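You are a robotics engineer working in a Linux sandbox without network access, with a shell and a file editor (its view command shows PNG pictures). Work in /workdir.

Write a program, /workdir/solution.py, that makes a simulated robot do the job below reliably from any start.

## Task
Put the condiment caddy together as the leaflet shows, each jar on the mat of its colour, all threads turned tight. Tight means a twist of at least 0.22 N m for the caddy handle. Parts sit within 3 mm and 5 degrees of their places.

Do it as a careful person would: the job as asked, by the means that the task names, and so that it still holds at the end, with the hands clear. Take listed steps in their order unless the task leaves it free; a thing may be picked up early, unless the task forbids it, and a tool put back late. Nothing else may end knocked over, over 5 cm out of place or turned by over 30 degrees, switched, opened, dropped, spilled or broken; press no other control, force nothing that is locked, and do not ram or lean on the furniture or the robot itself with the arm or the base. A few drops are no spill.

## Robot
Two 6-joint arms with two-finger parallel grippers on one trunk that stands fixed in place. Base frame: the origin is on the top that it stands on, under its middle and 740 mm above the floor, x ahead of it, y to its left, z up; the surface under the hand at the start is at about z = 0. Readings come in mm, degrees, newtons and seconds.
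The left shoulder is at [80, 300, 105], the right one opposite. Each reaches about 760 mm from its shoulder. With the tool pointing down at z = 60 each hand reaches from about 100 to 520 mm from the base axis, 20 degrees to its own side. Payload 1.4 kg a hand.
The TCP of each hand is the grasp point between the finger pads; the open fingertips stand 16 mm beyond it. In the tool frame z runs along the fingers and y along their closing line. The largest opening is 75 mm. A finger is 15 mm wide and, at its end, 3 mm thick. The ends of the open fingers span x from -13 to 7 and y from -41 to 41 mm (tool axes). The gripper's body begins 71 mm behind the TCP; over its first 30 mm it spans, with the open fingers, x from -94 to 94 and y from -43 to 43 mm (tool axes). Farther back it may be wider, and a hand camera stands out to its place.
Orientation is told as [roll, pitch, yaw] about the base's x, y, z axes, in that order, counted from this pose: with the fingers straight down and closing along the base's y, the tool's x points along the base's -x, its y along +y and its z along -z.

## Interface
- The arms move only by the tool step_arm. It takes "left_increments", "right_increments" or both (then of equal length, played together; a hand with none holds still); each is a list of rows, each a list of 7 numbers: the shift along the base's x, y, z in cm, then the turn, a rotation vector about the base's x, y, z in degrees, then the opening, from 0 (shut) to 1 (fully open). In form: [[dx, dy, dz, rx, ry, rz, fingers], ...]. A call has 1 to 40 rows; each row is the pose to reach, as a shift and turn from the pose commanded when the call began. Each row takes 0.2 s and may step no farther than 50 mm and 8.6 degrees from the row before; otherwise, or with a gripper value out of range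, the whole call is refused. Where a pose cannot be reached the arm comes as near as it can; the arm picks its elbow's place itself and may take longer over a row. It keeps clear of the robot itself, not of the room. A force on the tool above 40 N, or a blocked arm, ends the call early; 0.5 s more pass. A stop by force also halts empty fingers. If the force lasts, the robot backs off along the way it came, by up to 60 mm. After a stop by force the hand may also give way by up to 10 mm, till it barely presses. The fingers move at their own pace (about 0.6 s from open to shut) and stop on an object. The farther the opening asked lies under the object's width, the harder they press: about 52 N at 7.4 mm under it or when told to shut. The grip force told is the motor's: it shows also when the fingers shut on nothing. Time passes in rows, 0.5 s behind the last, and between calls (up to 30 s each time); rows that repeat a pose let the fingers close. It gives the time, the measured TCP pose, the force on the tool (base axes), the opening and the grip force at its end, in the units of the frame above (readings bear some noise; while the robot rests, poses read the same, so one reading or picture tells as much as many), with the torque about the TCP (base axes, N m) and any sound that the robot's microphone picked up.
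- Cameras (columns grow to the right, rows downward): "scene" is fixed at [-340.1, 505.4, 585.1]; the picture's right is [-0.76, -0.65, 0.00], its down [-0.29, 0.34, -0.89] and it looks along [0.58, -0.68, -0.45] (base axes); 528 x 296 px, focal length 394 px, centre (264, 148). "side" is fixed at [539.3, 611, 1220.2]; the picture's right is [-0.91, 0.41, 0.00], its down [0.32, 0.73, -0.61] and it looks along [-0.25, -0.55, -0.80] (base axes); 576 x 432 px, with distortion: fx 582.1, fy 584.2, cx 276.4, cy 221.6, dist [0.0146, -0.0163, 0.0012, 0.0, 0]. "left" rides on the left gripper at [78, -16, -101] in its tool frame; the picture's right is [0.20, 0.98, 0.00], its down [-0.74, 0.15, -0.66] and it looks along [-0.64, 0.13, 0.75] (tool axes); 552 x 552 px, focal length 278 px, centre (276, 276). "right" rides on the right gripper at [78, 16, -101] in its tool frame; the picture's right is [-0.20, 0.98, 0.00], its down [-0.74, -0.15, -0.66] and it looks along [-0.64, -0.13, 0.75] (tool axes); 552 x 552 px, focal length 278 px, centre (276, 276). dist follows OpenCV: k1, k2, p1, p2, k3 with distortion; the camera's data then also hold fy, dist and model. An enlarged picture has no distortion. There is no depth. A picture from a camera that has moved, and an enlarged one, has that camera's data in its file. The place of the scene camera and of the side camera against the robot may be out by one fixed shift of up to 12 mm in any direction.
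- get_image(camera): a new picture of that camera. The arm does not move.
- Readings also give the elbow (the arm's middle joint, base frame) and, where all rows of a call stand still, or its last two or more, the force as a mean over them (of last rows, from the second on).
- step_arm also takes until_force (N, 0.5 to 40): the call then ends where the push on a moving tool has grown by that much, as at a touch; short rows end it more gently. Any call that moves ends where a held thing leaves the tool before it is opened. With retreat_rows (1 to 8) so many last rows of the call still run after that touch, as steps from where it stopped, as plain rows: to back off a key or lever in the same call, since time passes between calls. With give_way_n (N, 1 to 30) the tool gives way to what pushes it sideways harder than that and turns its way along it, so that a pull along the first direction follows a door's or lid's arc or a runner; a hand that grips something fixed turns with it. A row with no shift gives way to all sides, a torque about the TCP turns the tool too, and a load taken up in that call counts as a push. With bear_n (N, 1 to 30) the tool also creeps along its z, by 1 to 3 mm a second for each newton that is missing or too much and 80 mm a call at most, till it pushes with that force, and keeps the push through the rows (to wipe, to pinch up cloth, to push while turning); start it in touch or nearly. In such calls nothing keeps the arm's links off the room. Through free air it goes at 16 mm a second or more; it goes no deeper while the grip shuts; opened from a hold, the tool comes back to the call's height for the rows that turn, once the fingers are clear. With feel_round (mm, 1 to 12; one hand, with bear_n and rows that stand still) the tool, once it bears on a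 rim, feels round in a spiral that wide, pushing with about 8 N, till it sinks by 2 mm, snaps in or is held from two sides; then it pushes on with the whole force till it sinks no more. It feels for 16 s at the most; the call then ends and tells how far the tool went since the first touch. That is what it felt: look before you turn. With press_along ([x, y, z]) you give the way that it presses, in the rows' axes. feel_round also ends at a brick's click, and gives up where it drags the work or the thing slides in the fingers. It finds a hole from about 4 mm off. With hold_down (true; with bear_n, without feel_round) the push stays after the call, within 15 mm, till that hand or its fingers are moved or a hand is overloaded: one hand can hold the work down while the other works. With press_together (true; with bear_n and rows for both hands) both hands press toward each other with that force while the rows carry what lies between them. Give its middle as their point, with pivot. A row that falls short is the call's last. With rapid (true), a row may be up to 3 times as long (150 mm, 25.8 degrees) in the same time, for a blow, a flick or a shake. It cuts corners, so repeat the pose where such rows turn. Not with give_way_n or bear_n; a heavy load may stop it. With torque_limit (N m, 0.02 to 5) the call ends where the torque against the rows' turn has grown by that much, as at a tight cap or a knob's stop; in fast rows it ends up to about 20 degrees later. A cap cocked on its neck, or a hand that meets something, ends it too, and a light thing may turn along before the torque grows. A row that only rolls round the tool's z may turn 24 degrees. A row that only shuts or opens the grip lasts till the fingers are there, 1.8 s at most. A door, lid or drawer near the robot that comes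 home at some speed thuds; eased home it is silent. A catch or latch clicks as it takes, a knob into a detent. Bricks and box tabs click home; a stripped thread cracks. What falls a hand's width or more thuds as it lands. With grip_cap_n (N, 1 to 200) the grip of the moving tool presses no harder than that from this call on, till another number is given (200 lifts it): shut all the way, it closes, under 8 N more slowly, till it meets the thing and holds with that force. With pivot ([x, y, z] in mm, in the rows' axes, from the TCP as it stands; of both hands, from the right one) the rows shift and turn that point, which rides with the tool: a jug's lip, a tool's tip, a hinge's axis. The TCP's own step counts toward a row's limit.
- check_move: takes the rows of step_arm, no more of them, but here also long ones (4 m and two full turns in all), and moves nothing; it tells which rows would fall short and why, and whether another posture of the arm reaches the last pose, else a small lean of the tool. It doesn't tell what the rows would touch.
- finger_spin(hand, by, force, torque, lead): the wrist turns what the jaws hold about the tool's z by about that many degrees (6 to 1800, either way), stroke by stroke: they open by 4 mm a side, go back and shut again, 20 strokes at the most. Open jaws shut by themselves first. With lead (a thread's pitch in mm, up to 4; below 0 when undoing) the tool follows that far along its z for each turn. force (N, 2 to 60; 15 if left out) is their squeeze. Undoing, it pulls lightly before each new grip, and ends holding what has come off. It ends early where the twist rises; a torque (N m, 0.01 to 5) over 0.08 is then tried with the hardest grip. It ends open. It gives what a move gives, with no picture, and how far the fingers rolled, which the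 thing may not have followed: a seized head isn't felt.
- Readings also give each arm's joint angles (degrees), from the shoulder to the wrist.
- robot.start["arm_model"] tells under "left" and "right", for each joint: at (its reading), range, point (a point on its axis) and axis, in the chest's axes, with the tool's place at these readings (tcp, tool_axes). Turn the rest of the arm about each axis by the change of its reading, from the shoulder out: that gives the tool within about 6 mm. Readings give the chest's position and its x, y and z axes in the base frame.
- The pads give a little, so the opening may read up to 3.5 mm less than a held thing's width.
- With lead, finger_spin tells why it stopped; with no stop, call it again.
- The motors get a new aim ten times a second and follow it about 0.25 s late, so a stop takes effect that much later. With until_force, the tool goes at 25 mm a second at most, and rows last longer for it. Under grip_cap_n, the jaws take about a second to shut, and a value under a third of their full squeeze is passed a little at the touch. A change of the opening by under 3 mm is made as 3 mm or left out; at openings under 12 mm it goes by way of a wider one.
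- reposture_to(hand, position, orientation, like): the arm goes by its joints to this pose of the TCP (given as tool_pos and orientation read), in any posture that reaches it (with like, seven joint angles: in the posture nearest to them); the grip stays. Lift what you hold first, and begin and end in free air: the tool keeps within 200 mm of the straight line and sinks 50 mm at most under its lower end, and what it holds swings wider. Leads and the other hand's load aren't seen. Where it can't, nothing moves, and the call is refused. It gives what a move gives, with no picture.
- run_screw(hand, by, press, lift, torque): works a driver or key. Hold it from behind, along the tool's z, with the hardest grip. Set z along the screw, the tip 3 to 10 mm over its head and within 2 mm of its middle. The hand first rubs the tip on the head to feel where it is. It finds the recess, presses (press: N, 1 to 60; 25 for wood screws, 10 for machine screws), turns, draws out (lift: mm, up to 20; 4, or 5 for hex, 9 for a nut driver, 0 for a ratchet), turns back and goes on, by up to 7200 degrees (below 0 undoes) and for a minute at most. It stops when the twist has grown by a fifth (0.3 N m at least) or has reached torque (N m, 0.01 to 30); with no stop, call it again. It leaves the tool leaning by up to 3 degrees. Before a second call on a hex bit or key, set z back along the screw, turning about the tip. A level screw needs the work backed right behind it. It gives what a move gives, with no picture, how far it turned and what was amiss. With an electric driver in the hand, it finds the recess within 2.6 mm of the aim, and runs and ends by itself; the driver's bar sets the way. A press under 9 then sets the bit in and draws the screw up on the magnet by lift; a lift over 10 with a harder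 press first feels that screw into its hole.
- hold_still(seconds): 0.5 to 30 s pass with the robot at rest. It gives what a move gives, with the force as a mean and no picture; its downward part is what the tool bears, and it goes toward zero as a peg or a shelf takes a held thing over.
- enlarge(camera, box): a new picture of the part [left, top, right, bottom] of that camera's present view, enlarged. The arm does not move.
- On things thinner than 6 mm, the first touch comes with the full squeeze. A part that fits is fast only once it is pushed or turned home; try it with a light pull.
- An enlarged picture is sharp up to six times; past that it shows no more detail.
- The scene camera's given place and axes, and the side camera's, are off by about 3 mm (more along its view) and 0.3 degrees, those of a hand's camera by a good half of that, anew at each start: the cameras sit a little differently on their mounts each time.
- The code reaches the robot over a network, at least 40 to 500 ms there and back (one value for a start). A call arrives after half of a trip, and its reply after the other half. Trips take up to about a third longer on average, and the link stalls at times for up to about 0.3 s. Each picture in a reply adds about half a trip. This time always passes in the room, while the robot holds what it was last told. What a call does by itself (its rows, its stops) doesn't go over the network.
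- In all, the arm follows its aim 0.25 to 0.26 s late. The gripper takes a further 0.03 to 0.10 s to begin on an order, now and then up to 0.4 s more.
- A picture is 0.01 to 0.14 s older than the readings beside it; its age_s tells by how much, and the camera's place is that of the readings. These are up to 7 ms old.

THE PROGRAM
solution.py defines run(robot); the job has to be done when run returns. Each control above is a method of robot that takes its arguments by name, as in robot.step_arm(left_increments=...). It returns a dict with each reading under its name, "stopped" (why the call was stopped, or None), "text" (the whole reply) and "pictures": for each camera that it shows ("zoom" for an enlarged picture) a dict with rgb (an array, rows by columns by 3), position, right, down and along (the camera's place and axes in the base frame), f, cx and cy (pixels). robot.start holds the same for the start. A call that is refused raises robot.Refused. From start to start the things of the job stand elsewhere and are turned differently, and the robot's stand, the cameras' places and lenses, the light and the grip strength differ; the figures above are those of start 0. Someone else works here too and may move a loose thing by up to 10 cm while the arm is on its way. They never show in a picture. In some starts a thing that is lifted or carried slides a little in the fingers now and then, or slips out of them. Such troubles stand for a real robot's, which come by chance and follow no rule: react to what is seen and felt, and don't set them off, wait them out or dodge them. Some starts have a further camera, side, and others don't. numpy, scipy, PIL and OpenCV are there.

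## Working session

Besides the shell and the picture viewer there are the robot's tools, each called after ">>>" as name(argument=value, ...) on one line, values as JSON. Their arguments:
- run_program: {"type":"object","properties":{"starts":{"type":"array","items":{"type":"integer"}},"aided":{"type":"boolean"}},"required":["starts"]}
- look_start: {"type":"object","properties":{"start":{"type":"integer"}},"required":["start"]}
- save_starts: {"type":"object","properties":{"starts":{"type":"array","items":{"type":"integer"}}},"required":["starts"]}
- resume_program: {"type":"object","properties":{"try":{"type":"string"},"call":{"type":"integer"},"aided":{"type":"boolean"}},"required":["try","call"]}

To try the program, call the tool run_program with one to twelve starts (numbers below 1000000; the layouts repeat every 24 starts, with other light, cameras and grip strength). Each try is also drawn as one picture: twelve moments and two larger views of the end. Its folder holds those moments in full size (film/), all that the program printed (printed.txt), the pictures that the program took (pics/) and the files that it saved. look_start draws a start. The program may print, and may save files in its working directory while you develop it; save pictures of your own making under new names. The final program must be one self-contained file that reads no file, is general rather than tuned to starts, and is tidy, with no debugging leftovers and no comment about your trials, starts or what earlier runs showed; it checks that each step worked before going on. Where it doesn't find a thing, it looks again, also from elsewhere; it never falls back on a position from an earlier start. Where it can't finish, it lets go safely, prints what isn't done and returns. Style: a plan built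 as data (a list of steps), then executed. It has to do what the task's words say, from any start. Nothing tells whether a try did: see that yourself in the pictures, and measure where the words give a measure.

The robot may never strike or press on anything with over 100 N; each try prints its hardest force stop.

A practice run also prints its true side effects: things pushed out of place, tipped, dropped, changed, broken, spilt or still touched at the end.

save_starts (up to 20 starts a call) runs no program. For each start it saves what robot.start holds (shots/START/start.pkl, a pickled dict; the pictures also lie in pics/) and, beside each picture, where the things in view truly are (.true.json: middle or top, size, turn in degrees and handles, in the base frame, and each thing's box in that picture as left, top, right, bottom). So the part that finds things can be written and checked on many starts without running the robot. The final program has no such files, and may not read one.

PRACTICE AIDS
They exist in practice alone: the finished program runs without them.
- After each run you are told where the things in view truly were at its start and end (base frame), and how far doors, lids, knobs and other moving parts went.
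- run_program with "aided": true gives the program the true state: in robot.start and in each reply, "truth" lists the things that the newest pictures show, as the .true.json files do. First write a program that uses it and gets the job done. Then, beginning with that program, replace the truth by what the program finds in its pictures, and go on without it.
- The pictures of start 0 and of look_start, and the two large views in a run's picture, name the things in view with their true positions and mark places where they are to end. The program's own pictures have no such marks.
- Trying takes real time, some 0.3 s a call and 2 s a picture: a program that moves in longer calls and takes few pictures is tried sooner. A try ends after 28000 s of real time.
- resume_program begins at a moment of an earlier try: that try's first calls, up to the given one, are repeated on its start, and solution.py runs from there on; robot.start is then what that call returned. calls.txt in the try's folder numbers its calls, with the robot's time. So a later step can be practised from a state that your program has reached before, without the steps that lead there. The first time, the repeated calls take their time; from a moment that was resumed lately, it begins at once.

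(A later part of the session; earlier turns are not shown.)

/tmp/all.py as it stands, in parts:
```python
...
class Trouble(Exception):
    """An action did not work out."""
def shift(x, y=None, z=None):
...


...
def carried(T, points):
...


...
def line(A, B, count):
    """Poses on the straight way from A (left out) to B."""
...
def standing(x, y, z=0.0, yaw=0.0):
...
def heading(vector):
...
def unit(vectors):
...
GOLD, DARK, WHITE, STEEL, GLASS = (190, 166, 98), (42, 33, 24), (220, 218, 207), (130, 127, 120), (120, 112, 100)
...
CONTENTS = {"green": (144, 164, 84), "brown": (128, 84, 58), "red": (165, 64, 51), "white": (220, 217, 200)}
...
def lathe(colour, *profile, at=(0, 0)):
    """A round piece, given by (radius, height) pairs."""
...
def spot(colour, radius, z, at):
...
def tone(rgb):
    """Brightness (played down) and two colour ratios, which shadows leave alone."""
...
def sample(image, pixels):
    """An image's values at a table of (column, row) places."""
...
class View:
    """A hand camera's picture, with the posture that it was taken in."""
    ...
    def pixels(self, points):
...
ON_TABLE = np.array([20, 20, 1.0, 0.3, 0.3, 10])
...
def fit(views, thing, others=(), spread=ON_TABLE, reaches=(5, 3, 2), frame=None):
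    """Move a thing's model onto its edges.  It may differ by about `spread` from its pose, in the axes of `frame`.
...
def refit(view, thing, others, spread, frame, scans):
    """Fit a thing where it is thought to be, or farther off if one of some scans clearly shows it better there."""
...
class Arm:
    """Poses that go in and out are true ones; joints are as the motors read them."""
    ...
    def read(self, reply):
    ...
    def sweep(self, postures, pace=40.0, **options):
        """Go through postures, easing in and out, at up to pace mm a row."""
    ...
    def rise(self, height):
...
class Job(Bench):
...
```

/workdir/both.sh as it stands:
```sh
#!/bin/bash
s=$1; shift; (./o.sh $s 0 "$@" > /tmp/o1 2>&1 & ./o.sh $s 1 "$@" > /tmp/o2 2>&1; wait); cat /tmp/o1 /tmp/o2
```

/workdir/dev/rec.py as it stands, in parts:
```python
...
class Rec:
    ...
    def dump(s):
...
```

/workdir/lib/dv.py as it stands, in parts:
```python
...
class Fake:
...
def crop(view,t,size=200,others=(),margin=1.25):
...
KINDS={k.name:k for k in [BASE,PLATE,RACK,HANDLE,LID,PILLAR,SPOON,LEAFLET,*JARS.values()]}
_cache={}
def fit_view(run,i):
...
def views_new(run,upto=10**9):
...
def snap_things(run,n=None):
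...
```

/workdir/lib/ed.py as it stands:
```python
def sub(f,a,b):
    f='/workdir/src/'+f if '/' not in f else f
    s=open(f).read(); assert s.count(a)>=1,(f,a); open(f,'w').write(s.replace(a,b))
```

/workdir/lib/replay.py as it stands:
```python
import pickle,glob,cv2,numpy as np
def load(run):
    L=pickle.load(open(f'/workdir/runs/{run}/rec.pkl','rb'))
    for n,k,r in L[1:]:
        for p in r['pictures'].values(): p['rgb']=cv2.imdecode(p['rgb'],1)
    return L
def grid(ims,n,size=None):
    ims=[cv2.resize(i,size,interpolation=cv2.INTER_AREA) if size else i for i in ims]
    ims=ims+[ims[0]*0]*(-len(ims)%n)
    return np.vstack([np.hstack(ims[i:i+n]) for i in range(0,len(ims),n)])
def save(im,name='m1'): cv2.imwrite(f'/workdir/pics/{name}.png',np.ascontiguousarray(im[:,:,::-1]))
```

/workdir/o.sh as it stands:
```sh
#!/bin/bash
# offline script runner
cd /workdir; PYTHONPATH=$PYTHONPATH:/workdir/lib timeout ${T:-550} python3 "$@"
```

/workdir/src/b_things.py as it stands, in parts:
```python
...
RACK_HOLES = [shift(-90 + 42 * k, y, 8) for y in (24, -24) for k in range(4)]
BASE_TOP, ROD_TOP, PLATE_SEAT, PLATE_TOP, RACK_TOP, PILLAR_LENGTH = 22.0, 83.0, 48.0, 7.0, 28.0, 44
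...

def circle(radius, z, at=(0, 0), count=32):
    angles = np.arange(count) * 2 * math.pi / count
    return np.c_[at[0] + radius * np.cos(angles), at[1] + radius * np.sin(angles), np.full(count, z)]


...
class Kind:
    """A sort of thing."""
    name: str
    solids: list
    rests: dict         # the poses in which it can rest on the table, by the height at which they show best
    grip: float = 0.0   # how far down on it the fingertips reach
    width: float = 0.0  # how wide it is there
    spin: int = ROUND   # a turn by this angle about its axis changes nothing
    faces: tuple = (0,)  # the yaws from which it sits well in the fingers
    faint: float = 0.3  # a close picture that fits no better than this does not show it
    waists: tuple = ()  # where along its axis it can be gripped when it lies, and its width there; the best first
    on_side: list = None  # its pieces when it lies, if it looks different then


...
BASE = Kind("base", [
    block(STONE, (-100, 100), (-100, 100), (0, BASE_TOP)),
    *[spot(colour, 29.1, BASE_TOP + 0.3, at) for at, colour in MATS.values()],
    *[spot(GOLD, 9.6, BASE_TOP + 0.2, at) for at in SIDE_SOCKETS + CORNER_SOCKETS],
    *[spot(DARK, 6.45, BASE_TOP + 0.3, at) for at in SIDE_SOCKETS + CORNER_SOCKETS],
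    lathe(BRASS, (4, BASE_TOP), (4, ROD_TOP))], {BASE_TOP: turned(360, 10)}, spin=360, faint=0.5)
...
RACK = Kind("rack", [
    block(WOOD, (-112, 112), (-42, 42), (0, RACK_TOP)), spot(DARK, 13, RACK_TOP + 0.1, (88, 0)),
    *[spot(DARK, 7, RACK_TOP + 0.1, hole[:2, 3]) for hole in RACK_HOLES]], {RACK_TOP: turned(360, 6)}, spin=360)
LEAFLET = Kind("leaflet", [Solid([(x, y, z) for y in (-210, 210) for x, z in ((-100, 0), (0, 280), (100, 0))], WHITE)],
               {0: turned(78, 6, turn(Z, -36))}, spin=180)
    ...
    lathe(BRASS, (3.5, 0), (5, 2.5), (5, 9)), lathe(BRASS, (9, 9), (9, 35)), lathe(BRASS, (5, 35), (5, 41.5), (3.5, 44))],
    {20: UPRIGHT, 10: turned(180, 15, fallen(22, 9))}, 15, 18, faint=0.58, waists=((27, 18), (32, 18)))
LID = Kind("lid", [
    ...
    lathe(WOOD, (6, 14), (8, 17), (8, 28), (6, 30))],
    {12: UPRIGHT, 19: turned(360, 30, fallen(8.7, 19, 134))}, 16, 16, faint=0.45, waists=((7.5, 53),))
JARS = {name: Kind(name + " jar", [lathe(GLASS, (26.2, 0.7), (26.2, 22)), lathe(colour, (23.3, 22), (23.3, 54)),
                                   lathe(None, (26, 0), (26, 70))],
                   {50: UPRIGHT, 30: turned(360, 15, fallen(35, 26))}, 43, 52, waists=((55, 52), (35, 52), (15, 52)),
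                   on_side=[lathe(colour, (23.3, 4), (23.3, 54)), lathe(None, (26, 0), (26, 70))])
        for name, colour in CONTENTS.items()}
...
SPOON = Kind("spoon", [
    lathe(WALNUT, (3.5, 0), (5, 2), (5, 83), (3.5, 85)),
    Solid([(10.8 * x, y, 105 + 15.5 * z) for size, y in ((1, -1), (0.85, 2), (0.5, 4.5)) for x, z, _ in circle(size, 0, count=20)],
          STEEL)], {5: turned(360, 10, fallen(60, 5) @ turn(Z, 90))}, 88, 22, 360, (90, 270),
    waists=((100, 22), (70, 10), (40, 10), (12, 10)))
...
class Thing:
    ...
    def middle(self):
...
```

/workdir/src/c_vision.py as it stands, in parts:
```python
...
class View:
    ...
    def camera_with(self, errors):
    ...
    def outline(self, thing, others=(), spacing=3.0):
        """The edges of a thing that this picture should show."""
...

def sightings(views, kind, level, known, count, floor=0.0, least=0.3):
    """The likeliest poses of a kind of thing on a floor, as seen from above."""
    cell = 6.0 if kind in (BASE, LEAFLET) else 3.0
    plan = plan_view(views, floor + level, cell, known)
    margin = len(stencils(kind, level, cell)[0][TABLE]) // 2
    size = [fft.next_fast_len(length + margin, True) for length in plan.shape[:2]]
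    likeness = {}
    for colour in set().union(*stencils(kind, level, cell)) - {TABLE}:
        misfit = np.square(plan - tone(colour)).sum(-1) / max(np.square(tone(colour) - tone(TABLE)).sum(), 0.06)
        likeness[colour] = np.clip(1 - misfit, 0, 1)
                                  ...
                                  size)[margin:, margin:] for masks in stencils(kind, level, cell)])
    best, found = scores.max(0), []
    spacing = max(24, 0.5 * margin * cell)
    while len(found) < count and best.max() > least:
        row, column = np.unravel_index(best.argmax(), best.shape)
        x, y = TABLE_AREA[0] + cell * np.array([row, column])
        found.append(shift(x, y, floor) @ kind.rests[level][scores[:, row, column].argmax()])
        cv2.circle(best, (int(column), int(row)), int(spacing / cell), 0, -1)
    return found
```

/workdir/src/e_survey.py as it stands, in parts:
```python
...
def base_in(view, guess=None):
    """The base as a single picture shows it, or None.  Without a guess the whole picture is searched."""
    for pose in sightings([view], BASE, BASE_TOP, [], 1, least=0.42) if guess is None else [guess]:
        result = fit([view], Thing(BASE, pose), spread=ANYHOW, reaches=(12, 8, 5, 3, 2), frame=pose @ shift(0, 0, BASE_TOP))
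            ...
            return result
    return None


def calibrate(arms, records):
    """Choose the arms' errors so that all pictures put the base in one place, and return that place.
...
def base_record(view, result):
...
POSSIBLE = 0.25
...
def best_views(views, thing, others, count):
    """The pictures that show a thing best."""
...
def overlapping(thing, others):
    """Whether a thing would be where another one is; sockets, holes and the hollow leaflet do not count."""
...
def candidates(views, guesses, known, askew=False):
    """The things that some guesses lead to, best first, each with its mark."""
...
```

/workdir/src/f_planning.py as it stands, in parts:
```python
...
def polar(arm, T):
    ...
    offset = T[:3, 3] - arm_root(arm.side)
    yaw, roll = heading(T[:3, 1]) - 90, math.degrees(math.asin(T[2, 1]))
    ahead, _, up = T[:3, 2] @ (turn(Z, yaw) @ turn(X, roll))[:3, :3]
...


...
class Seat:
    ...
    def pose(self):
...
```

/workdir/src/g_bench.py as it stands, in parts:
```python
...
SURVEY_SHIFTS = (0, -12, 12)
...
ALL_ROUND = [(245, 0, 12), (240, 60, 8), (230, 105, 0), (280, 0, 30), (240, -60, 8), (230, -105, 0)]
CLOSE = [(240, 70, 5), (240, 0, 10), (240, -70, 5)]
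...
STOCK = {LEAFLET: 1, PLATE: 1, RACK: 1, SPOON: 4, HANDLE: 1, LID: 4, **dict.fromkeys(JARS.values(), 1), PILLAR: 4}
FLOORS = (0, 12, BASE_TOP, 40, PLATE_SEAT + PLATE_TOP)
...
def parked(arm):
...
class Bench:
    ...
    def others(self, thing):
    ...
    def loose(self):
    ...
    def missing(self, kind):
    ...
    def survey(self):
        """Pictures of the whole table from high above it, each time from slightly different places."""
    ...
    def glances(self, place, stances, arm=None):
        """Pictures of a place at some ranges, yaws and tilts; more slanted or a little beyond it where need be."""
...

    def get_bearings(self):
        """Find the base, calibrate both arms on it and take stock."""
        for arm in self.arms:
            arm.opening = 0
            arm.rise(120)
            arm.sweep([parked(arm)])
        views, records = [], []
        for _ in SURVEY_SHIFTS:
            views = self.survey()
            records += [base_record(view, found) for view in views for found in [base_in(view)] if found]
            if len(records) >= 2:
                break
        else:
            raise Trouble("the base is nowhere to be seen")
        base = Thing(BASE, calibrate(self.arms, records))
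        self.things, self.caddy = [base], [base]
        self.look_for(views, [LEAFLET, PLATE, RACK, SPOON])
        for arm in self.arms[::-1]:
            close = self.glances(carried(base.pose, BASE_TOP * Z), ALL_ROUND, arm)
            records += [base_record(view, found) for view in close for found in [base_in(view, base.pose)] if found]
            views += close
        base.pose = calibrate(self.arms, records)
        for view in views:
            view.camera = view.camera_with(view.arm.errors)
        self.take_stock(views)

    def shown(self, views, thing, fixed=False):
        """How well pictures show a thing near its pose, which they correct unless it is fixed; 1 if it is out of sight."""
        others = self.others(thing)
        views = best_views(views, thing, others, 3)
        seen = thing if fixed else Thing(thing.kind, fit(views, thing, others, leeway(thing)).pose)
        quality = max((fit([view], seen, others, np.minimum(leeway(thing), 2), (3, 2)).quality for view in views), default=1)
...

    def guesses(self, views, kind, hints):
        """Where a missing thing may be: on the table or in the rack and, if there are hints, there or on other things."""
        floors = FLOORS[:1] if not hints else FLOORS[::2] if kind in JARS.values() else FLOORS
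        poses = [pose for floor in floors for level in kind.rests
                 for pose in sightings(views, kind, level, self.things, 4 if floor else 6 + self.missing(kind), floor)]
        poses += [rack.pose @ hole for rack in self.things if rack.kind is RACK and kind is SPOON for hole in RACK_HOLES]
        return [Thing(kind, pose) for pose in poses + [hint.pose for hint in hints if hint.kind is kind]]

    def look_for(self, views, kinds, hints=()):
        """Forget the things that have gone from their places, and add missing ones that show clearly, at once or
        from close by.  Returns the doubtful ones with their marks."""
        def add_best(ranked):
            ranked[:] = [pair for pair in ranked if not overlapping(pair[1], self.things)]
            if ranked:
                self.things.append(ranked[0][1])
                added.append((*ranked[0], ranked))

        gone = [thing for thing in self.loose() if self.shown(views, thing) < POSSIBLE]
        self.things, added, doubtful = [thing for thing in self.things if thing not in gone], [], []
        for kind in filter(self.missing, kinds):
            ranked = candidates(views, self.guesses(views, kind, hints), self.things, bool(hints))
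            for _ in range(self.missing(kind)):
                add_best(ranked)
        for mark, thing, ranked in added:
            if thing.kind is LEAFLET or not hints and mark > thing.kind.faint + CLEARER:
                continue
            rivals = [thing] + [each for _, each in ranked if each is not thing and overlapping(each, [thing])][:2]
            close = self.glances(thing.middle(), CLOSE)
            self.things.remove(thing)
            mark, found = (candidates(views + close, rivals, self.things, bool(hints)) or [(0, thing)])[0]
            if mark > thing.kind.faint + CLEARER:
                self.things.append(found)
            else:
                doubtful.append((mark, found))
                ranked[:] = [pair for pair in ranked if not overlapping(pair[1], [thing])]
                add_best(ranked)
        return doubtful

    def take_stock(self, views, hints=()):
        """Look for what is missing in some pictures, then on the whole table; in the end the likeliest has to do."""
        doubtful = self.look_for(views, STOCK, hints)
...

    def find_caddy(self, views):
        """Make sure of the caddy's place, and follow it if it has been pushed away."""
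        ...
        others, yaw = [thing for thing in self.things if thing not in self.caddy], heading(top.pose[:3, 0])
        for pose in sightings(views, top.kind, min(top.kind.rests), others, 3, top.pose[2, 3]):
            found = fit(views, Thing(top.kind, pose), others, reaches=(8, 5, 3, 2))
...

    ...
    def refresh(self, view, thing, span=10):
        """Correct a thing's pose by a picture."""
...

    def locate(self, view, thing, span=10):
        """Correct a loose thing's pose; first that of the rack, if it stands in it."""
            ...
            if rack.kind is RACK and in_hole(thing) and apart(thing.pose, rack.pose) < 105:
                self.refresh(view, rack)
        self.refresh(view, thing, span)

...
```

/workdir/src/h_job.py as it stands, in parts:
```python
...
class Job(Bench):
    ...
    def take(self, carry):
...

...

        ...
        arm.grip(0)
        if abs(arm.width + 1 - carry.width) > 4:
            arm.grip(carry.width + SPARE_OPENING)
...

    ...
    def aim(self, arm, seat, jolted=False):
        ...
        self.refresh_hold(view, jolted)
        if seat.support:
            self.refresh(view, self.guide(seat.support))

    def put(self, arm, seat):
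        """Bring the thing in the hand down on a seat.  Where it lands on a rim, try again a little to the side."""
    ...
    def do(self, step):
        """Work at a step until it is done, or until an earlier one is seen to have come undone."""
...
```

View /workdir/pics/m1.png

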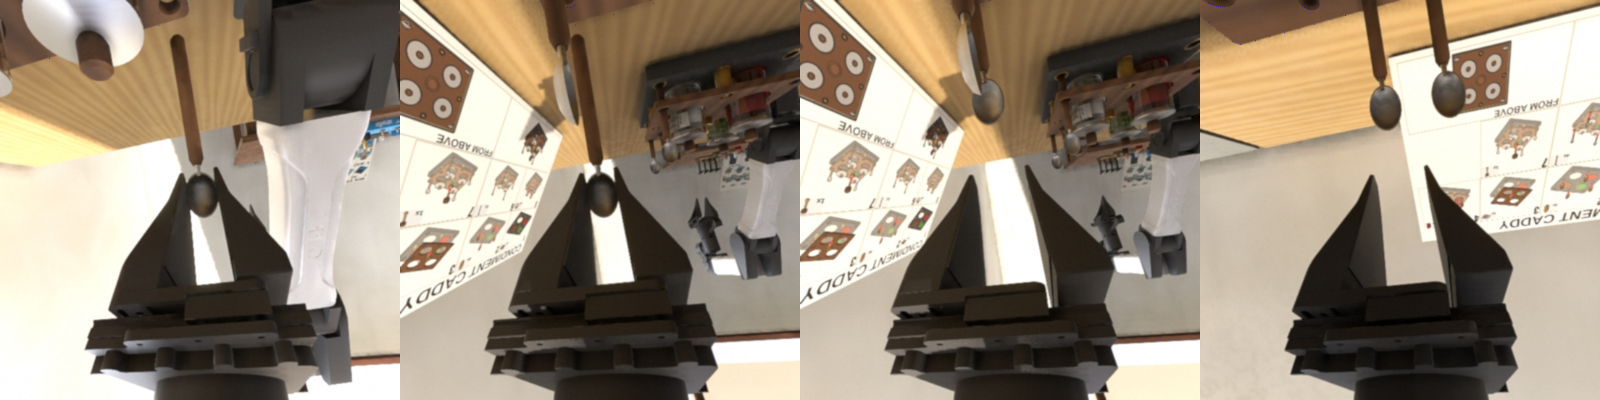

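```bash
cd /workdir && cat > /tmp/e.py <<'EOF'
from ed import sub
sub('f_planning.py','math.degrees(math.asin(T[2, 1]))','heading((math.hypot(*T[:2, 1]), T[2, 1]))')
sub('h_job.py','if abs(arm.width + 1 - carry.width) > 4:','if not -5 < arm.width - carry.width < 5:')
sub('h_job.py','''        if seat.support:
            self.refresh(view, self.guide(seat.support))

    def put''','''        if seat.support:
            self.follow(view, seat.support)

    def put''')
sub('h_job.py','''            self.refresh(view, self.guide(seat.support))
        self.refresh(view, thing, 4)''','''            self.follow(view, seat.support)
        self.refresh(view, thing, 4)''')
sub('g_bench.py','''                self.refresh(view, rack)
''','''                self.follow(view, rack)
''')
sub('g_bench.py','''    def locate(self, view''','''    def follow(self, view, support):
        """Correct a support's pose, if a picture shows enough of it."""
        guide = self.guide(support)
        if len(view.outline(guide, self.others(guide)).points) >= 25:
            self.refresh(view, guide)

    def locate(self, view''')
s=open('src/g_bench.py').read()
i=s.index('    def get_bearings(self'); j=s.index('    def shown(self')
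s=s[:i]+'''    def get_bearings(self):
        """Find the base and the tall things round it, calibrate both arms on the base from close by, and take stock."""
        def settle_base():
            self.caddy = [Thing(BASE, calibrate(self.arms, records))]
            self.things = list(self.caddy)
            for view in views:
                view.camera = view.camera_with(view.arm.errors)
            return self.caddy[0].pose

        for arm in self.arms:
            arm.opening = 0
            arm.rise(120)
            arm.sweep([parked(arm)])
        views, records = [], []
        for _ in SURVEY_SHIFTS:
            views = self.survey()
            records += [base_record(view, found) for view in views for found in [base_in(view)] if found]
            if len(records) >= 2:
                break
        else:
            raise Trouble("the base is nowhere to be seen")
        base = settle_base()
        self.add_missing(views, [LEAFLET, RACK, SPOON])
        for arm in self.arms[::-1]:
            close = self.glances(carried(base, BASE_TOP * Z), ALL_ROUND, arm)
            records += [base_record(view, found) for view in close for found in [base_in(view, base)] if found]
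            views += close
        settle_base()
        self.take_stock(views)

'''+s[j:]
i=s.index('    def guesses(self'); j=s.index('    def find_caddy(self')
s=s[:i]+'''    def guesses(self, views, kind, hints):
        """Where a missing thing may be: on the table or in the rack and, if there are hints, there or on other things."""
        floors = FLOORS[:1] if not hints else FLOORS[::2] if kind in JARS.values() else FLOORS
        found = [Thing(kind, hint.pose) for hint in hints if hint.kind is kind]
        found += [Thing(kind, rack.pose @ hole) for rack in self.things if rack.kind is RACK and kind is SPOON
                  for hole in RACK_HOLES]
        for floor, level in itertools.product(floors, kind.rests):
            seen = (Thing(kind, pose) for pose in sightings(views, kind, level, self.things, floor))
            free = (thing for thing in seen if not overlapping(thing, self.things))
            found += itertools.islice(free, 4 if floor else 6 + self.missing(kind))
        return found

    def add_best(self, ranked):
        """Add the best candidate whose place is free.  Returns it with its mark and its rivals, in a list."""
        ranked[:] = [pair for pair in ranked if not overlapping(pair[1], self.things)]
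        self.things += [thing for _, thing in ranked[:1]]
        return [(mark, thing, ranked) for mark, thing in ranked[:1]]

    def add_missing(self, views, kinds, hints=()):
        added = []
        for kind in filter(self.missing, kinds):
            ranked = candidates(views, self.guesses(views, kind, hints), self.things, bool(hints))
            for _ in range(self.missing(kind)):
                added += self.add_best(ranked)
        return added

    def look_for(self, views, hints):
        """Forget the things that have gone from their places, and add missing ones that show clearly, at once or
        from close by.  Returns the doubtful ones with their marks."""
        gone = [thing for thing in self.loose() if self.shown(views, thing) < POSSIBLE]
        self.things = [thing for thing in self.things if thing not in gone]
        added, doubtful = self.add_missing(views, STOCK, hints), []
        for mark, thing, ranked in added:
            if thing.kind is LEAFLET or not hints and mark > thing.kind.sure:
                continue
            rivals = [thing] + [each for _, each in ranked if each is not thing and overlapping(each, [thing])][:2]
            close = self.glances(thing.middle(), CLOSE)
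            self.things.remove(thing)
            mark, found = (candidates(views + close, rivals, self.things, bool(hints)) or [(0, thing)])[0]
            if mark > thing.kind.sure:
                self.things.append(found)
            else:
                doubtful.append((mark, found))
                ranked[:] = [pair for pair in ranked if not overlapping(pair[1], [thing])]
                added += self.add_best(ranked)
        return doubtful

    def take_stock(self, views, hints=()):
        """Look for what is missing in some pictures, then on the whole table; in the end the likeliest has to do."""
        doubtful = self.look_for(views, hints)
        if any(map(self.missing, STOCK)):
            doubtful += self.look_for(self.survey(), hints)
        for mark, thing in sorted(doubtful, key=lambda pair: -pair[0]):
            if self.missing(thing.kind) and mark > POSSIBLE and not overlapping(thing, self.things):
                self.things.append(thing)

'''+s[j:]
s=s.replace('for pose in sightings(views, top.kind, min(top.kind.rests), others, 3, top.pose[2, 3]):','for pose in itertools.islice(sightings(views, top.kind, min(top.kind.rests), others, top.pose[2, 3]), 3):')
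open('src/g_bench.py','w').write(s)
sub('c_vision.py','def sightings(views, kind, level, known, count, floor=0.0, least=0.3):\n    """The likeliest poses of a kind of thing on a floor, as seen from above."""','def sightings(views, kind, level, known, floor=0.0, least=0.3):\n    """The poses that a kind of thing may have on a floor, as seen from above; the likeliest first."""')
sub('c_vision.py','''    best, found = scores.max(0), []
''','''    best = scores.max(0)
''')
sub('c_vision.py','while len(found) < count and best.max() > least:','while best.max() > least:')
sub('c_vision.py','found.append(shift(x, y, floor) @ kind.rests[level][scores[:, row, column].argmax()])','yield shift(x, y, floor) @ kind.rests[level][scores[:, row, column].argmax()]')
sub('c_vision.py','''0, -1)
    return found
''','''0, -1)
''')
sub('e_survey.py','for pose in sightings([view], BASE, BASE_TOP, [], 1, least=0.42) if guess is None else [guess]:','for pose in itertools.islice(sightings([view], BASE, BASE_TOP, [], least=0.42), 1) if guess is None else [guess]:')
sub('b_things.py','''    waists: tuple = ()  #''','''    sure: float = 0.4   # with more evidence than this it is certainly there
    waists: tuple = ()  #''')
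sub('b_things.py','faint=0.58, waists','faint=0.58, sure=0.58, waists')
sub('b_things.py','faint=0.45, waists','faint=0.45, sure=0.52, waists')
EOF
./o.sh /tmp/e.py; cat > /tmp/a.py <<'EOF'
from dv import *
ims=[]
for run,up in (('029_start55',181),('029_start57',70),('029_start50',70)):
    arms,V,L=views_new(run,up); T=snap_things(run)
    for name in ('white','brown') if run[-1]=='5' else ('white',):
        t=[t for t in T if t.kind is JARS[name]][0]; o=[x for x in T if x is not t]
        ims+=[crop(v,t,220,o,1.1) for v in best_views(V,t,o,7)]
save(grid(ims,7))
EOF
./o.sh /tmp/a.py
```

```text
(no output)
```

View /workdir/pics/m1.png

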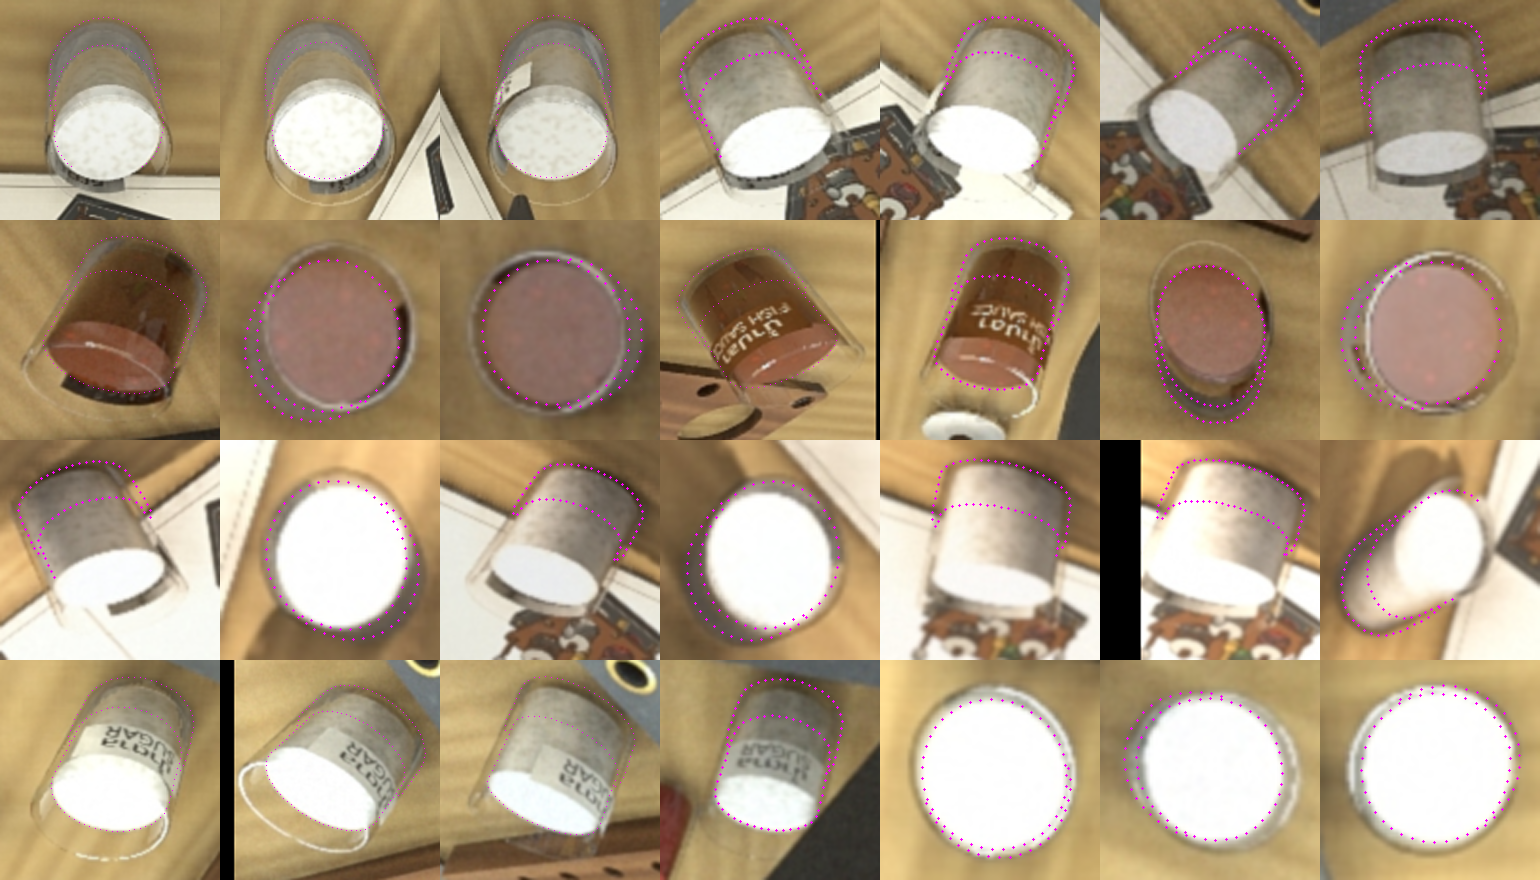

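```bash
cd /workdir && cat > lib/jarcases.py <<'EOF'
from dv import *
import dv
TN={'red jar':'chilli flake jar','white jar':'sugar jar','brown jar':'fish sauce jar','green jar':'chilli vinegar jar'}
out=[]
for run in ['029_start57','029_start59','029_start56','029_start55','029_start49','029_start50','025_start0','025_start4','025_start5','025_start6','025_start10']:
    dv._cache.clear(); fit_view(run,0); L,F=dv._cache[run]
    for i,f in enumerate(F):
        if f['kind'] not in TN: continue
        tr=[t for t in L[f['n']][2].get('truth') or [] if t['name']==TN[f['kind']]]
        n=f['n']; p=L[n][2]['pictures'][f['arm']]
        while 'left_tool_pos' not in L[n][2]: n-=1
        out.append((run,i,f,p,{k:v for k,v in L[n][2].items() if k not in('pictures','truth')},tr[0] if tr else None))
pickle.dump(out,open('/workdir/cases/../jarcases.pkl','wb')); print(len(out))
EOF
./o.sh lib/jarcases.py
cat > lib/jarev.py <<'EOF'
from dv import *
C=pickle.load(open('/workdir/jarcases.pkl','rb'))
def scaled(c,k): return tuple(int(x*k) for x in c)
def variant(name,colour):
    hull=lathe(None,(26,0),(26,70))
    return {'A':lambda:[lathe(GLASS,(26.2,0.7),(26.2,22)),lathe(colour,(23.3,22),(23.3,54)),hull],
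     'B':lambda:[lathe(colour,(23.3,3),(23.3,54)),hull],
     'C':lambda:[lathe(scaled(colour,0.55),(23.3,3),(23.3,53.9)),spot(colour,23.3,54,(0,0)),hull],
     'D':lambda:[lathe(scaled(colour,0.55),(25.5,1),(25.5,5),(23.3,53.9)),spot(colour,23.3,54,(0,0)),hull],
     'E':lambda:[lathe(scaled(colour,0.55),(24,2),(24,53.9)),spot(colour,23.8,54,(0,0)),hull],
     }[name]()
VIEWS=[]
for run,i,f,p,st,tr in C:
    a=Arm(Fake(st),f['arm']); v=View(a,{**p,'rgb':cv2.imdecode(p['rgb'],1)[:,:,::-1]}); v.camera=f['camera']; VIEWS.append(v)
for name in sys.argv[2:][int(sys.argv[1])::2]:
    for n,c in CONTENTS.items(): JARS[n].solids=variant(n and name,c)
    R=collections.defaultdict(list)
    for (run,i,f,p,st,tr),v in zip(C,VIEWS):
        t=Thing(KINDS[f['kind']],f['prior']); o=[Thing(KINDS[k],q) for k,q in f['others']]
        if f['held']:
            fr=standing(*f['tool'][:3,3],heading(f['tool'][:3,1])-90); r=fit([v],t,o,np.array([0.1,0.6,3,0.7,0.08,3]),(3,2),fr)
        else: r=refit(v,t,o,ON_TABLE,shift(t.pose[:3,3]),[dict(x=range(-10,11),y=range(-10,11))])
        if f['q']<0.3: continue
        ref=tr['centre'] if tr else carried(f['pose'],35*Z)
        e=carried(r.pose,35*Z)-ref; cam=unit((t.pose[:3,3]-v.camera[:3,3])*[1,1,0])
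        R[(f['kind'][:5],'held' if f['held'] else 'seat' if t.pose[2,3]>15 else 'table')].append([r.quality,e@cam,e@np.cross(Z,cam),e[2]])
    print('==',name)
    for k in sorted(R):
        a=np.array(R[k]); print(' ',*k,len(a),'q %.2f min %.2f'%(a[:,0].mean(),a[:,0].min()),'mean',a[:,1:].mean(0),'sd',a[:,1:].std(0),'max',np.abs(a[:,1:]).max(0))
EOF
./both.sh lib/jarev.py A C B D
```

```text
272
== A
  brown held 33 q 0.70 min 0.56 mean [ 0.9 -0.3  0.8] sd [1.3 1.1 1.3] max [3.5 2.7 4.2]
  brown seat 11 q 0.69 min 0.62 mean [0.5 0.3 0.6] sd [1.1 1.  1.1] max [2.8 2.3 3.4]
  brown table 22 q 0.69 min 0.45 mean [0.5 0.3 1.1] sd [1.1 1.3 0.8] max [2.8 2.9 3.5]
  green held 33 q 0.71 min 0.61 mean [-0.1 -0.   0.2] sd [0.2 0.  0.4] max [0.7 0.1 1.3]
  green seat 11 q 0.63 min 0.52 mean [ 0.  0. -0.] sd [0.1 0.1 0. ] max [0.2 0.2 0.1]
  green table 22 q 0.72 min 0.58 mean [-0.2  0.  -0. ] sd [0.9 0.1 0.1] max [4.2 0.3 0.3]
  red j held 33 q 0.67 min 0.49 mean [1.  0.  0.2] sd [1.2 0.7 1.2] max [3.6 1.3 2.4]
  red j seat 11 q 0.67 min 0.56 mean [ 0.5 -0.   0.4] sd [0.7 0.6 0.5] max [1.7 1.2 1.4]
  red j table 22 q 0.65 min 0.55 mean [ 0.7 -0.4  0.9] sd [1.2 0.7 0.9] max [2.7 1.9 2.9]
  white held 39 q 0.52 min 0.35 mean [1.1 0.2 1.4] sd [1.1 0.8 2.1] max [3.4 2.1 6.1]
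  white seat 11 q 0.54 min 0.42 mean [0.1 0.5 0.7] sd [1.  0.6 0.5] max [2.2 1.2 1.8]
  white table 22 q 0.62 min 0.50 mean [ 1.  -0.1  0.6] sd [0.9 0.8 0.8] max [2.4 1.9 2. ]
== B
  brown held 33 q 0.56 min 0.38 mean [ 0.9 -0.3  0.9] sd [1.3 1.2 1.3] max [3.5 2.8 4.4]
  brown seat 11 q 0.71 min 0.63 mean [-0.1  0.3  0.7] sd [1.1 1.1 1.1] max [2.5 2.7 3.5]
  brown table 22 q 0.56 min 0.33 mean [2.3 0.4 1.1] sd [2.8 1.7 1.1] max [9.1 4.3 4.9]
  green held 33 q 0.58 min 0.47 mean [-0.2 -0.   0.4] sd [0.2 0.1 0.5] max [0.7 0.7 1.3]
  green seat 11 q 0.68 min 0.61 mean [-0.4 -0.   0.1] sd [0.5 0.2 0.1] max [1.6 0.6 0.4]
  green table 22 q 0.59 min 0.40 mean [ 0.6 -0.1 -0. ] sd [1.4 0.4 0.2] max [6.6 1.6 0.3]
  red j held 33 q 0.53 min 0.41 mean [1.  0.1 0.3] sd [1.2 0.7 1. ] max [3.7 1.4 2.2]
  red j seat 11 q 0.69 min 0.57 mean [ 0.3 -0.   0.5] sd [0.7 0.6 0.5] max [1.4 1.1 1.6]
  red j table 22 q 0.50 min 0.42 mean [ 0.8 -0.4  1. ] sd [1.4 0.7 1. ] max [3.5 2.  3.1]
  white held 39 q 0.50 min 0.20 mean [1.1 0.1 1.6] sd [1.1 0.8 2. ] max [3.4 2.  7. ]
  white seat 11 q 0.68 min 0.56 mean [0.8 0.7 0.6] sd [1.9 0.8 0.5] max [6.5 2.4 1.6]
  white table 22 q 0.54 min 0.39 mean [-0.3  0.3  0.9] sd [1.6 0.8 1. ] max [2.9 1.9 2.6]
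== C
  brown held 33 q 0.45 min 0.27 mean [ 0.9 -0.3  0.9] sd [1.3 1.2 1.1] max [3.5 2.7 4.3]
  brown seat 11 q 0.69 min 0.58 mean [0.8 0.3 0.5] sd [1.2 1.1 1. ] max [4.2 2.3 3. ]
  brown table 22 q 0.45 min 0.23 mean [1.7 0.3 1.1] sd [2.3 1.4 1.1] max [8.4 3.5 4.9]
  green held 33 q 0.57 min 0.39 mean [-0.1 -0.   0.5] sd [0.2 0.1 0.4] max [0.8 0.3 1.3]
  green seat 11 q 0.71 min 0.64 mean [ 0.3 -0.  -0.1] sd [0.4 0.3 0.1] max [0.9 0.5 0.3]
  green table 22 q 0.62 min 0.48 mean [ 0.3  0.  -0. ] sd [0.3 0.2 0.2] max [0.9 0.7 0.4]
  red j held 33 q 0.51 min 0.39 mean [1.  0.  0.4] sd [1.2 0.7 1.1] max [3.7 1.4 2.3]
  red j seat 11 q 0.71 min 0.62 mean [ 0.8 -0.   0.4] sd [0.6 0.7 0.5] max [1.8 1.3 1.3]
  red j table 22 q 0.54 min 0.38 mean [ 1.2 -0.4  0.9] sd [1.5 0.7 1. ] max [5.  1.8 3. ]
  white held 39 q 0.44 min 0.15 mean [1.1 0.1 1.7] sd [1.1 0.8 2.1] max [3.5 1.8 7. ]
  white seat 11 q 0.68 min 0.44 mean [0.6 0.5 0.5] sd [0.6 0.5 0.5] max [1.3 1.  1.5]
  white table 22 q 0.59 min 0.32 mean [1.1 0.  0.6] sd [1.2 0.8 0.9] max [2.8 2.4 2.1]
== D
  brown held 33 q 0.38 min 0.24 mean [ 0.9 -0.3  0.8] sd [1.3 1.2 1.2] max [3.5 2.6 4.2]
  brown seat 11 q 0.71 min 0.63 mean [0.8 0.3 0.5] sd [1.2 1.1 1. ] max [4.2 2.3 3. ]
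  brown table 22 q 0.36 min 0.17 mean [1.5 0.5 1.2] sd [2.3 1.4 1.2] max [7.5 3.5 4.8]
  green held 33 q 0.52 min 0.30 mean [-0.2 -0.   0.2] sd [0.2 0.2 0.4] max [0.7 0.5 1.2]
  green seat 11 q 0.76 min 0.68 mean [ 0.3 -0.  -0.1] sd [0.4 0.3 0.1] max [0.8 0.6 0.3]
  green table 22 q 0.52 min 0.38 mean [ 0.5 -0.   0.1] sd [1.1 0.4 0.2] max [5.5 1.5 0.8]
  red j held 33 q 0.48 min 0.30 mean [1.  0.  0.1] sd [1.2 0.6 1.2] max [3.6 1.2 2.3]
  red j seat 11 q 0.73 min 0.63 mean [ 0.8 -0.   0.4] sd [0.6 0.7 0.6] max [1.8 1.4 1.3]
  red j table 22 q 0.47 min 0.33 mean [ 1.  -0.4  1. ] sd [1.4 0.7 1. ] max [5.1 1.8 3. ]
  white held 39 q 0.45 min 0.23 mean [1.1 0.3 1.4] sd [1.1 0.9 1.7] max [3.3 2.8 6.4]
  white seat 11 q 0.71 min 0.45 mean [0.6 0.5 0.5] sd [0.6 0.5 0.5] max [1.3 1.1 1.5]
  white table 22 q 0.72 min 0.56 mean [ 0.5 -0.   1.1] sd [0.8 0.7 0.8] max [1.9 1.8 2.4]
```

```bash
cd /workdir && python3 - <<'EOF'
s=open('lib/jarev.py').read()
s=s.replace("     }[name]()","""     'F':lambda:[lathe(GLASS,(26.2,0.7),(26.2,22)),lathe(scaled(colour,0.7),(23.3,22),(23.3,53.9)),spot(colour,23.3,54,(0,0)),hull],
     'G':lambda:[lathe(scaled(colour,0.7),(25.5,1),(25.5,5),(23.3,53.9)),spot(colour,23.3,54,(0,0)),hull],
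     'H':lambda:[lathe((135,133,126),(26.2,0.7),(26.2,5),(23.3,53.9)),spot((225,226,222),23.3,54,(0,0)),hull],
     'I':lambda:[lathe(GLASS,(26.2,0.7),(26.2,5),(23.3,53.9)),spot(colour,23.3,54,(0,0)),hull],
     }[name]()""").replace("C=pickle.load(open('/workdir/jarcases.pkl','rb'))","C=[c for c in pickle.load(open('/workdir/jarcases.pkl','rb')) if c[2]['kind']=='white jar']")
open('lib/jarev.py','w').write(s)
EOF
./both.sh lib/jarev.py F G H I
```

```text
== F
  white held 39 q 0.63 min 0.38 mean [1.1 0.2 1.3] sd [1.1 0.8 2.1] max [3.4 2.1 6. ]
  white seat 11 q 0.63 min 0.34 mean [0.3 0.5 0.6] sd [0.7 0.6 0.5] max [1.2 1.  1.6]
  white table 22 q 0.81 min 0.68 mean [ 1.  -0.1  0.6] sd [0.9 0.8 0.8] max [2.5 1.8 2. ]
== H
  white held 39 q 0.56 min 0.26 mean [1.1 0.2 1.7] sd [1.1 0.8 2.1] max [3.4 2.1 6.8]
  white seat 11 q 0.69 min 0.42 mean [0.6 0.5 0.5] sd [0.6 0.5 0.5] max [1.3 1.1 1.5]
  white table 22 q 0.76 min 0.64 mean [ 1.1 -0.1  0.8] sd [0.9 0.8 0.7] max [2.5 1.7 2. ]
== G
  white held 39 q 0.58 min 0.33 mean [1.1 0.4 1. ] sd [1.1 0.9 2.1] max [3.3 2.8 6. ]
  white seat 11 q 0.73 min 0.60 mean [0.8 0.7 0.6] sd [1.9 0.8 0.5] max [6.3 2.5 1.6]
  white table 22 q 0.70 min 0.55 mean [ 0.3 -0.   0.8] sd [0.9 0.8 0.8] max [1.7 1.9 2.1]
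== I
  white held 39 q 0.54 min 0.23 mean [1.1 0.2 1.7] sd [1.1 0.8 2.1] max [3.5 2.1 6.8]
  white seat 11 q 0.65 min 0.42 mean [0.6 0.5 0.5] sd [0.6 0.6 0.5] max [1.3 1.1 1.5]
  white table 22 q 0.78 min 0.65 mean [ 1.  -0.1  0.8] sd [0.9 0.8 0.7] max [2.4 1.7 2. ]
```

```bash
cd /workdir && python3 - <<'EOF'
s=open('lib/jarev.py').read()
s=s.replace("     }[name]()","""     'J':lambda:[lathe(GLASS,(26.2,0.7),(26.2,22)),lathe(scaled(colour,0.58),(23.3,22),(23.3,53.9)),spot(colour,23.3,54,(0,0)),hull],
     }[name]()""").replace(" if c[2]['kind']=='white jar'","")
open('lib/jarev.py','w').write(s)
EOF
./both.sh lib/jarev.py F J
```

```text
== F
  brown held 33 q 0.70 min 0.55 mean [ 0.9 -0.3  0.8] sd [1.3 1.1 1.3] max [3.5 2.7 4.2]
  brown seat 11 q 0.69 min 0.59 mean [0.5 0.2 0.6] sd [1.1 1.  1.1] max [2.6 2.2 3.5]
  brown table 22 q 0.69 min 0.43 mean [0.5 0.3 1.1] sd [1.1 1.3 0.8] max [2.8 2.9 3.4]
  green held 33 q 0.72 min 0.62 mean [-0.1 -0.   0.2] sd [0.2 0.  0.4] max [0.7 0.1 1.3]
  green seat 11 q 0.64 min 0.52 mean [-0.1 -0.   0. ] sd [0.2 0.1 0. ] max [0.8 0.3 0.1]
  green table 22 q 0.73 min 0.58 mean [-0.2  0.  -0. ] sd [0.9 0.1 0.1] max [4.2 0.4 0.3]
  red j held 33 q 0.67 min 0.51 mean [1.  0.  0.2] sd [1.2 0.7 1.2] max [3.6 1.3 2.4]
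  red j seat 11 q 0.68 min 0.58 mean [ 0.6 -0.   0.4] sd [0.6 0.6 0.5] max [1.6 1.2 1.4]
  red j table 22 q 0.65 min 0.56 mean [ 0.7 -0.4  0.9] sd [1.2 0.7 0.9] max [2.7 1.9 2.9]
  white held 39 q 0.63 min 0.38 mean [1.1 0.2 1.3] sd [1.1 0.8 2.1] max [3.4 2.1 6. ]
  white seat 11 q 0.63 min 0.34 mean [0.3 0.5 0.6] sd [0.7 0.6 0.5] max [1.2 1.  1.6]
  white table 22 q 0.81 min 0.68 mean [ 1.  -0.1  0.6] sd [0.9 0.8 0.8] max [2.5 1.8 2. ]
== J
  brown held 33 q 0.61 min 0.46 mean [ 0.9 -0.3  0.8] sd [1.3 1.1 1.3] max [3.5 2.7 4.2]
  brown seat 11 q 0.66 min 0.52 mean [1.  0.4 0.5] sd [1.1 1.1 1. ] max [4.1 2.2 3. ]
  brown table 22 q 0.59 min 0.37 mean [0.5 0.3 1.1] sd [1.2 1.3 0.8] max [2.8 2.9 3.3]
  green held 33 q 0.67 min 0.56 mean [-0.1  0.   0.3] sd [0.2 0.1 0.4] max [0.8 0.1 1.4]
  green seat 11 q 0.69 min 0.60 mean [ 0.3 -0.  -0.1] sd [0.4 0.2 0.1] max [0.9 0.5 0.4]
  green table 22 q 0.70 min 0.60 mean [-0.2  0.   0.1] sd [0.9 0.1 0.1] max [4.2 0.4 0.3]
  red j held 33 q 0.65 min 0.45 mean [1.  0.  0.3] sd [1.2 0.7 1.2] max [3.6 1.4 2.3]
  red j seat 11 q 0.70 min 0.64 mean [0.9 0.  0.4] sd [0.5 0.6 0.5] max [1.8 1.2 1.3]
  red j table 22 q 0.66 min 0.53 mean [ 0.8 -0.4  1. ] sd [1.2 0.7 0.9] max [2.6 1.9 3. ]
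  white held 39 q 0.59 min 0.27 mean [1.1 0.1 1.7] sd [1.1 0.8 2.1] max [3.5 2.  6.6]
  white seat 11 q 0.69 min 0.45 mean [0.6 0.5 0.5] sd [0.6 0.5 0.5] max [1.3 1.  1.5]
  white table 22 q 0.83 min 0.70 mean [ 1.  -0.1  0.8] sd [0.9 0.8 0.7] max [2.5 1.7 2. ]
```

```bash
cd /workdir && cat > /tmp/e.py <<'EOF'
from ed import sub
sub('b_things.py','''JARS = {name: Kind(name + " jar", [lathe(GLASS, (26.2, 0.7), (26.2, 22)), lathe(colour, (23.3, 22), (23.3, 54)),
                                   lathe(None, (26, 0), (26, 70))],
''','''JARS = {name: Kind(name + " jar", [lathe(GLASS, (26.2, 0.7), (26.2, 22)), lathe(shaded(colour), (23.3, 22), (23.3, 53.9)),
                                   spot(colour, 23.3, 54, (0, 0)), lathe(None, (26, 0), (26, 70))],
''')
sub('b_things.py','''def circle(radius''','''def shaded(colour):
    return tuple(int(0.7 * part) for part in colour)


def circle(radius''')
EOF
./o.sh /tmp/e.py; cat > lib/stock.py <<'EOF'
from dv import *
def get(run):
    sn=pickle.load(open(f'/workdir/runs/{run}/snaps.pkl','rb')); arms,V,L=views_new(run,min(sn)); return (V[:32] if run[:3]!='029' else V[:20]+[v for v in V[20:] if base_in(v,snap_things(run)[0].pose)][:12]),snap_things(run)
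RUNS=['025_start0','026_start25','026_start26','026_start27','025_start4','025_start5','025_start6','029_start55','025_start8','029_start57','025_start10','025_start11']
st=pickle.load(open('/workdir/shots/0/start.pkl','rb'))
for run in RUNS[int(sys.argv[1])::2]:
    V,T=get(run); j=Job(Fake(st)); j.things=[T[0]]; j.caddy=[T[0]]; t0=time.time(); out=[]
    for kind in STOCK:
        R=candidates(V,j.guesses(V,kind,()),j.things); line=[]; R0=list(R)
        for _ in range(STOCK[kind]):
            for m,t,_ in j.add_best(R):
                ok=any(o.kind is kind and np.linalg.norm(o.middle()-t.middle())<(40 if kind is LEAFLET else 8) for o in T)
                line.append('%02d%s'%(m*100,'' if ok else '?')); R0=[p for p in R0 if np.linalg.norm(p[1].middle()-t.middle())>5]
        out.append(kind.name[:3]+' '+' '.join(line)+(' MISSING' if j.missing(kind) else '')+('(%02d)'%(R0[0][0]*100) if R0 else ''))
    print(run,'%.0fs'%(time.time()-t0),'|'.join(out),flush=True)
EOF
./both.sh lib/stock.py
```

```text
025_start0 135s lea 37|rin 47|rac 58|spo 65 52 46 45(26)|han 66|lid 74 74 74 69|gre 47(45)|bro 47(25)|red 53(28)|whi 63(32)|pil 71 65 62 56(45)
026_start26 126s lea 34(29)|rin 62|rac 64|spo 64 53 52 50|han 72(26)|lid 74 74 74 74|gre 62(31)|bro 53(39)|red 47(36)|whi 54(40)|pil 73 73 66 63(50)
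025_start4 88s lea 51|rin 63|rac 60(28)|spo 50 49 47 44|han 59|lid 74 74 70 70(40)|gre 58(35)|bro 55(51)|red 50(30)|whi 56(48)|pil 72 70 59 56(40)
025_start6 79s lea 39|rin 47|rac 68(25)|spo 66 65 59 56|han 71|lid 74 74 74 74|gre 55(33)|bro 49(39)|red 48(39)|whi 60(37)|pil 67 64 51 48(40)
025_start8 76s lea 44(25)|rin 69|rac 62|spo 54 48 44 40(26)|han 68|lid 74 74 70 68|gre 59(38)|bro 57(37)|red 50(45)|whi 57(39)|pil 72 72 67 67(41)
026_start25 135s lea 54|rin 64|rac 63(29)|spo 61 46 46 41|han 72|lid 74 74 74 73(26)|gre 60(55)|bro 55(31)|red 55(31)|whi 52(41)|pil 72 71 70 68(45)
026_start27 125s lea 40(25)|rin 50|rac 62(34)|spo 58 56 49 48|han 71|lid 74 74 74 73(28)|gre 59(43)|bro 57(39)|red 55(41)|whi 46(37)|pil 74 72 67 62(54)
025_start5 90s lea 40|rin 49|rac 58|spo 58 50 49 40|han 61|lid 74 74 74 73|gre 50?(50)|bro 37(33)|red 55(44)|whi 53(35)|pil 67 65 64 58(42)
029_start55 78s lea 38|rin 51|rac 62(30)|spo 62 60 60 54|han 69|lid 74 74 73 72(42)|gre 61(41)|bro 56?(47)|red  MISSING|whi 40(37)|pil 71 64 61 61(48)
029_start57 76s lea 45|rin 31|rac 63(27)|spo 57 56 53 50|han 71(26)|lid 74 74 74 73(44)|gre 58(31)|bro 51(31)|red 54(38)|whi 49?(31)|pil 73 69 69 68(53)
```

```bash
cd /workdir && cat > /tmp/a.py <<'EOF'
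from dv import *
def get(run):
    sn=pickle.load(open(f'/workdir/runs/{run}/snaps.pkl','rb')); arms,V,L=views_new(run,min(sn)); return V[:20],snap_things(run)
RUNS=['025_start0','026_start25','026_start26','026_start27','025_start4','025_start5','025_start6','029_start55','025_start8','029_start57','025_start10','025_start11','029_start59','029_start49','029_start50','029_start56']
np.set_printoptions(precision=2)
for run in RUNS[int(sys.argv[1])::2]:
    V,T=get(run); out=[]
    for k in JARS.values():
        t=[t for t in T if t.kind is k][0]; W=best_views(V,t,[x for x in T if x is not t],5)
        P=carried(t.pose,np.r_[circle(12,54,count=8),circle(12,40,count=8)])
        m=np.median(np.concatenate([sample(v.tone,v.pixels(P)[None])[0] for v in W]),0); out.append(str(m))
    print(run,*out)
print([tone(c) for c in CONTENTS.values()])
EOF
./both.sh /tmp/a.py
```

```text
025_start0 [ 1.29 -0.16  0.45] [1.17 0.48 0.15] [1.08 1.22 0.19] [ 1.31 -0.01  0.06]
026_start26 [ 1.31 -0.24  0.58] [1.13 0.55 0.24] [1.05 1.42 0.2 ] [1.39 0.02 0.08]
025_start4 [ 1.31 -0.26  0.66] [1.13 0.54 0.26] [1.06 1.41 0.21] [1.37 0.02 0.09]
025_start6 [ 1.3  -0.27  0.61] [1.14 0.52 0.29] [1.07 1.34 0.15] [1.33 0.08 0.11]
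025_start8 [ 1.31 -0.21  0.62] [1.15 0.55 0.29] [1.06 1.38 0.21] [1.38 0.   0.07]
025_start10 [ 1.29 -0.21  0.57] [1.12 0.63 0.3 ] [1.05 1.33 0.21] [1.34 0.01 0.05]
029_start59 [ 1.29 -0.19  0.69] [1.12 0.61 0.31] [1.05 1.37 0.26] [1.34 0.02 0.07]
029_start50 [ 1.28 -0.12  0.46] [1.12 0.63 0.27] [1.07 1.34 0.18] [1.32 0.07 0.04]
[array([ 1.28, -0.19,  0.64], dtype=float32), array([1.12, 0.6 , 0.35], dtype=float32), array([1.06, 1.35, 0.21], dtype=float32), array([1.35, 0.02, 0.08], dtype=float32)]
026_start25 [ 1.29 -0.27  0.63] [1.17 0.51 0.32] [1.05 1.37 0.23] [1.36 0.03 0.1 ]
026_start27 [ 1.3  -0.2   0.57] [1.16 0.48 0.24] [1.07 1.39 0.2 ] [1.36 0.04 0.09]
025_start5 [ 1.31 -0.16  0.41] [1.12 0.7  0.35] [1.06 1.2  0.2 ] [1.36 0.03 0.02]
029_start55 [ 1.27 -0.24  0.65] [1.2  0.38 0.13] [1.05 1.31 0.21] [1.35 0.03 0.03]
029_start57 [ 1.3  -0.29  0.68] [1.14 0.52 0.21] [1.05 1.44 0.21] [ 1.37 -0.05  0.03]
025_start11 [ 1.31 -0.21  0.55] [1.11 0.59 0.3 ] [1.06 1.33 0.22] [1.37 0.   0.08]
029_start49 [ 1.28 -0.22  0.61] [1.13 0.65 0.32] [1.04 1.39 0.21] [ 1.36 -0.    0.05]
029_start56 [ 1.31 -0.26  0.63] [1.16 0.54 0.27] [1.05 1.42 0.22] [1.4  0.02 0.11]
[array([ 1.28, -0.19,  0.64], dtype=float32), array([1.12, 0.6 , 0.35], dtype=float32), array([1.06, 1.35, 0.21], dtype=float32), array([1.35, 0.02, 0.08], dtype=float32)]
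```

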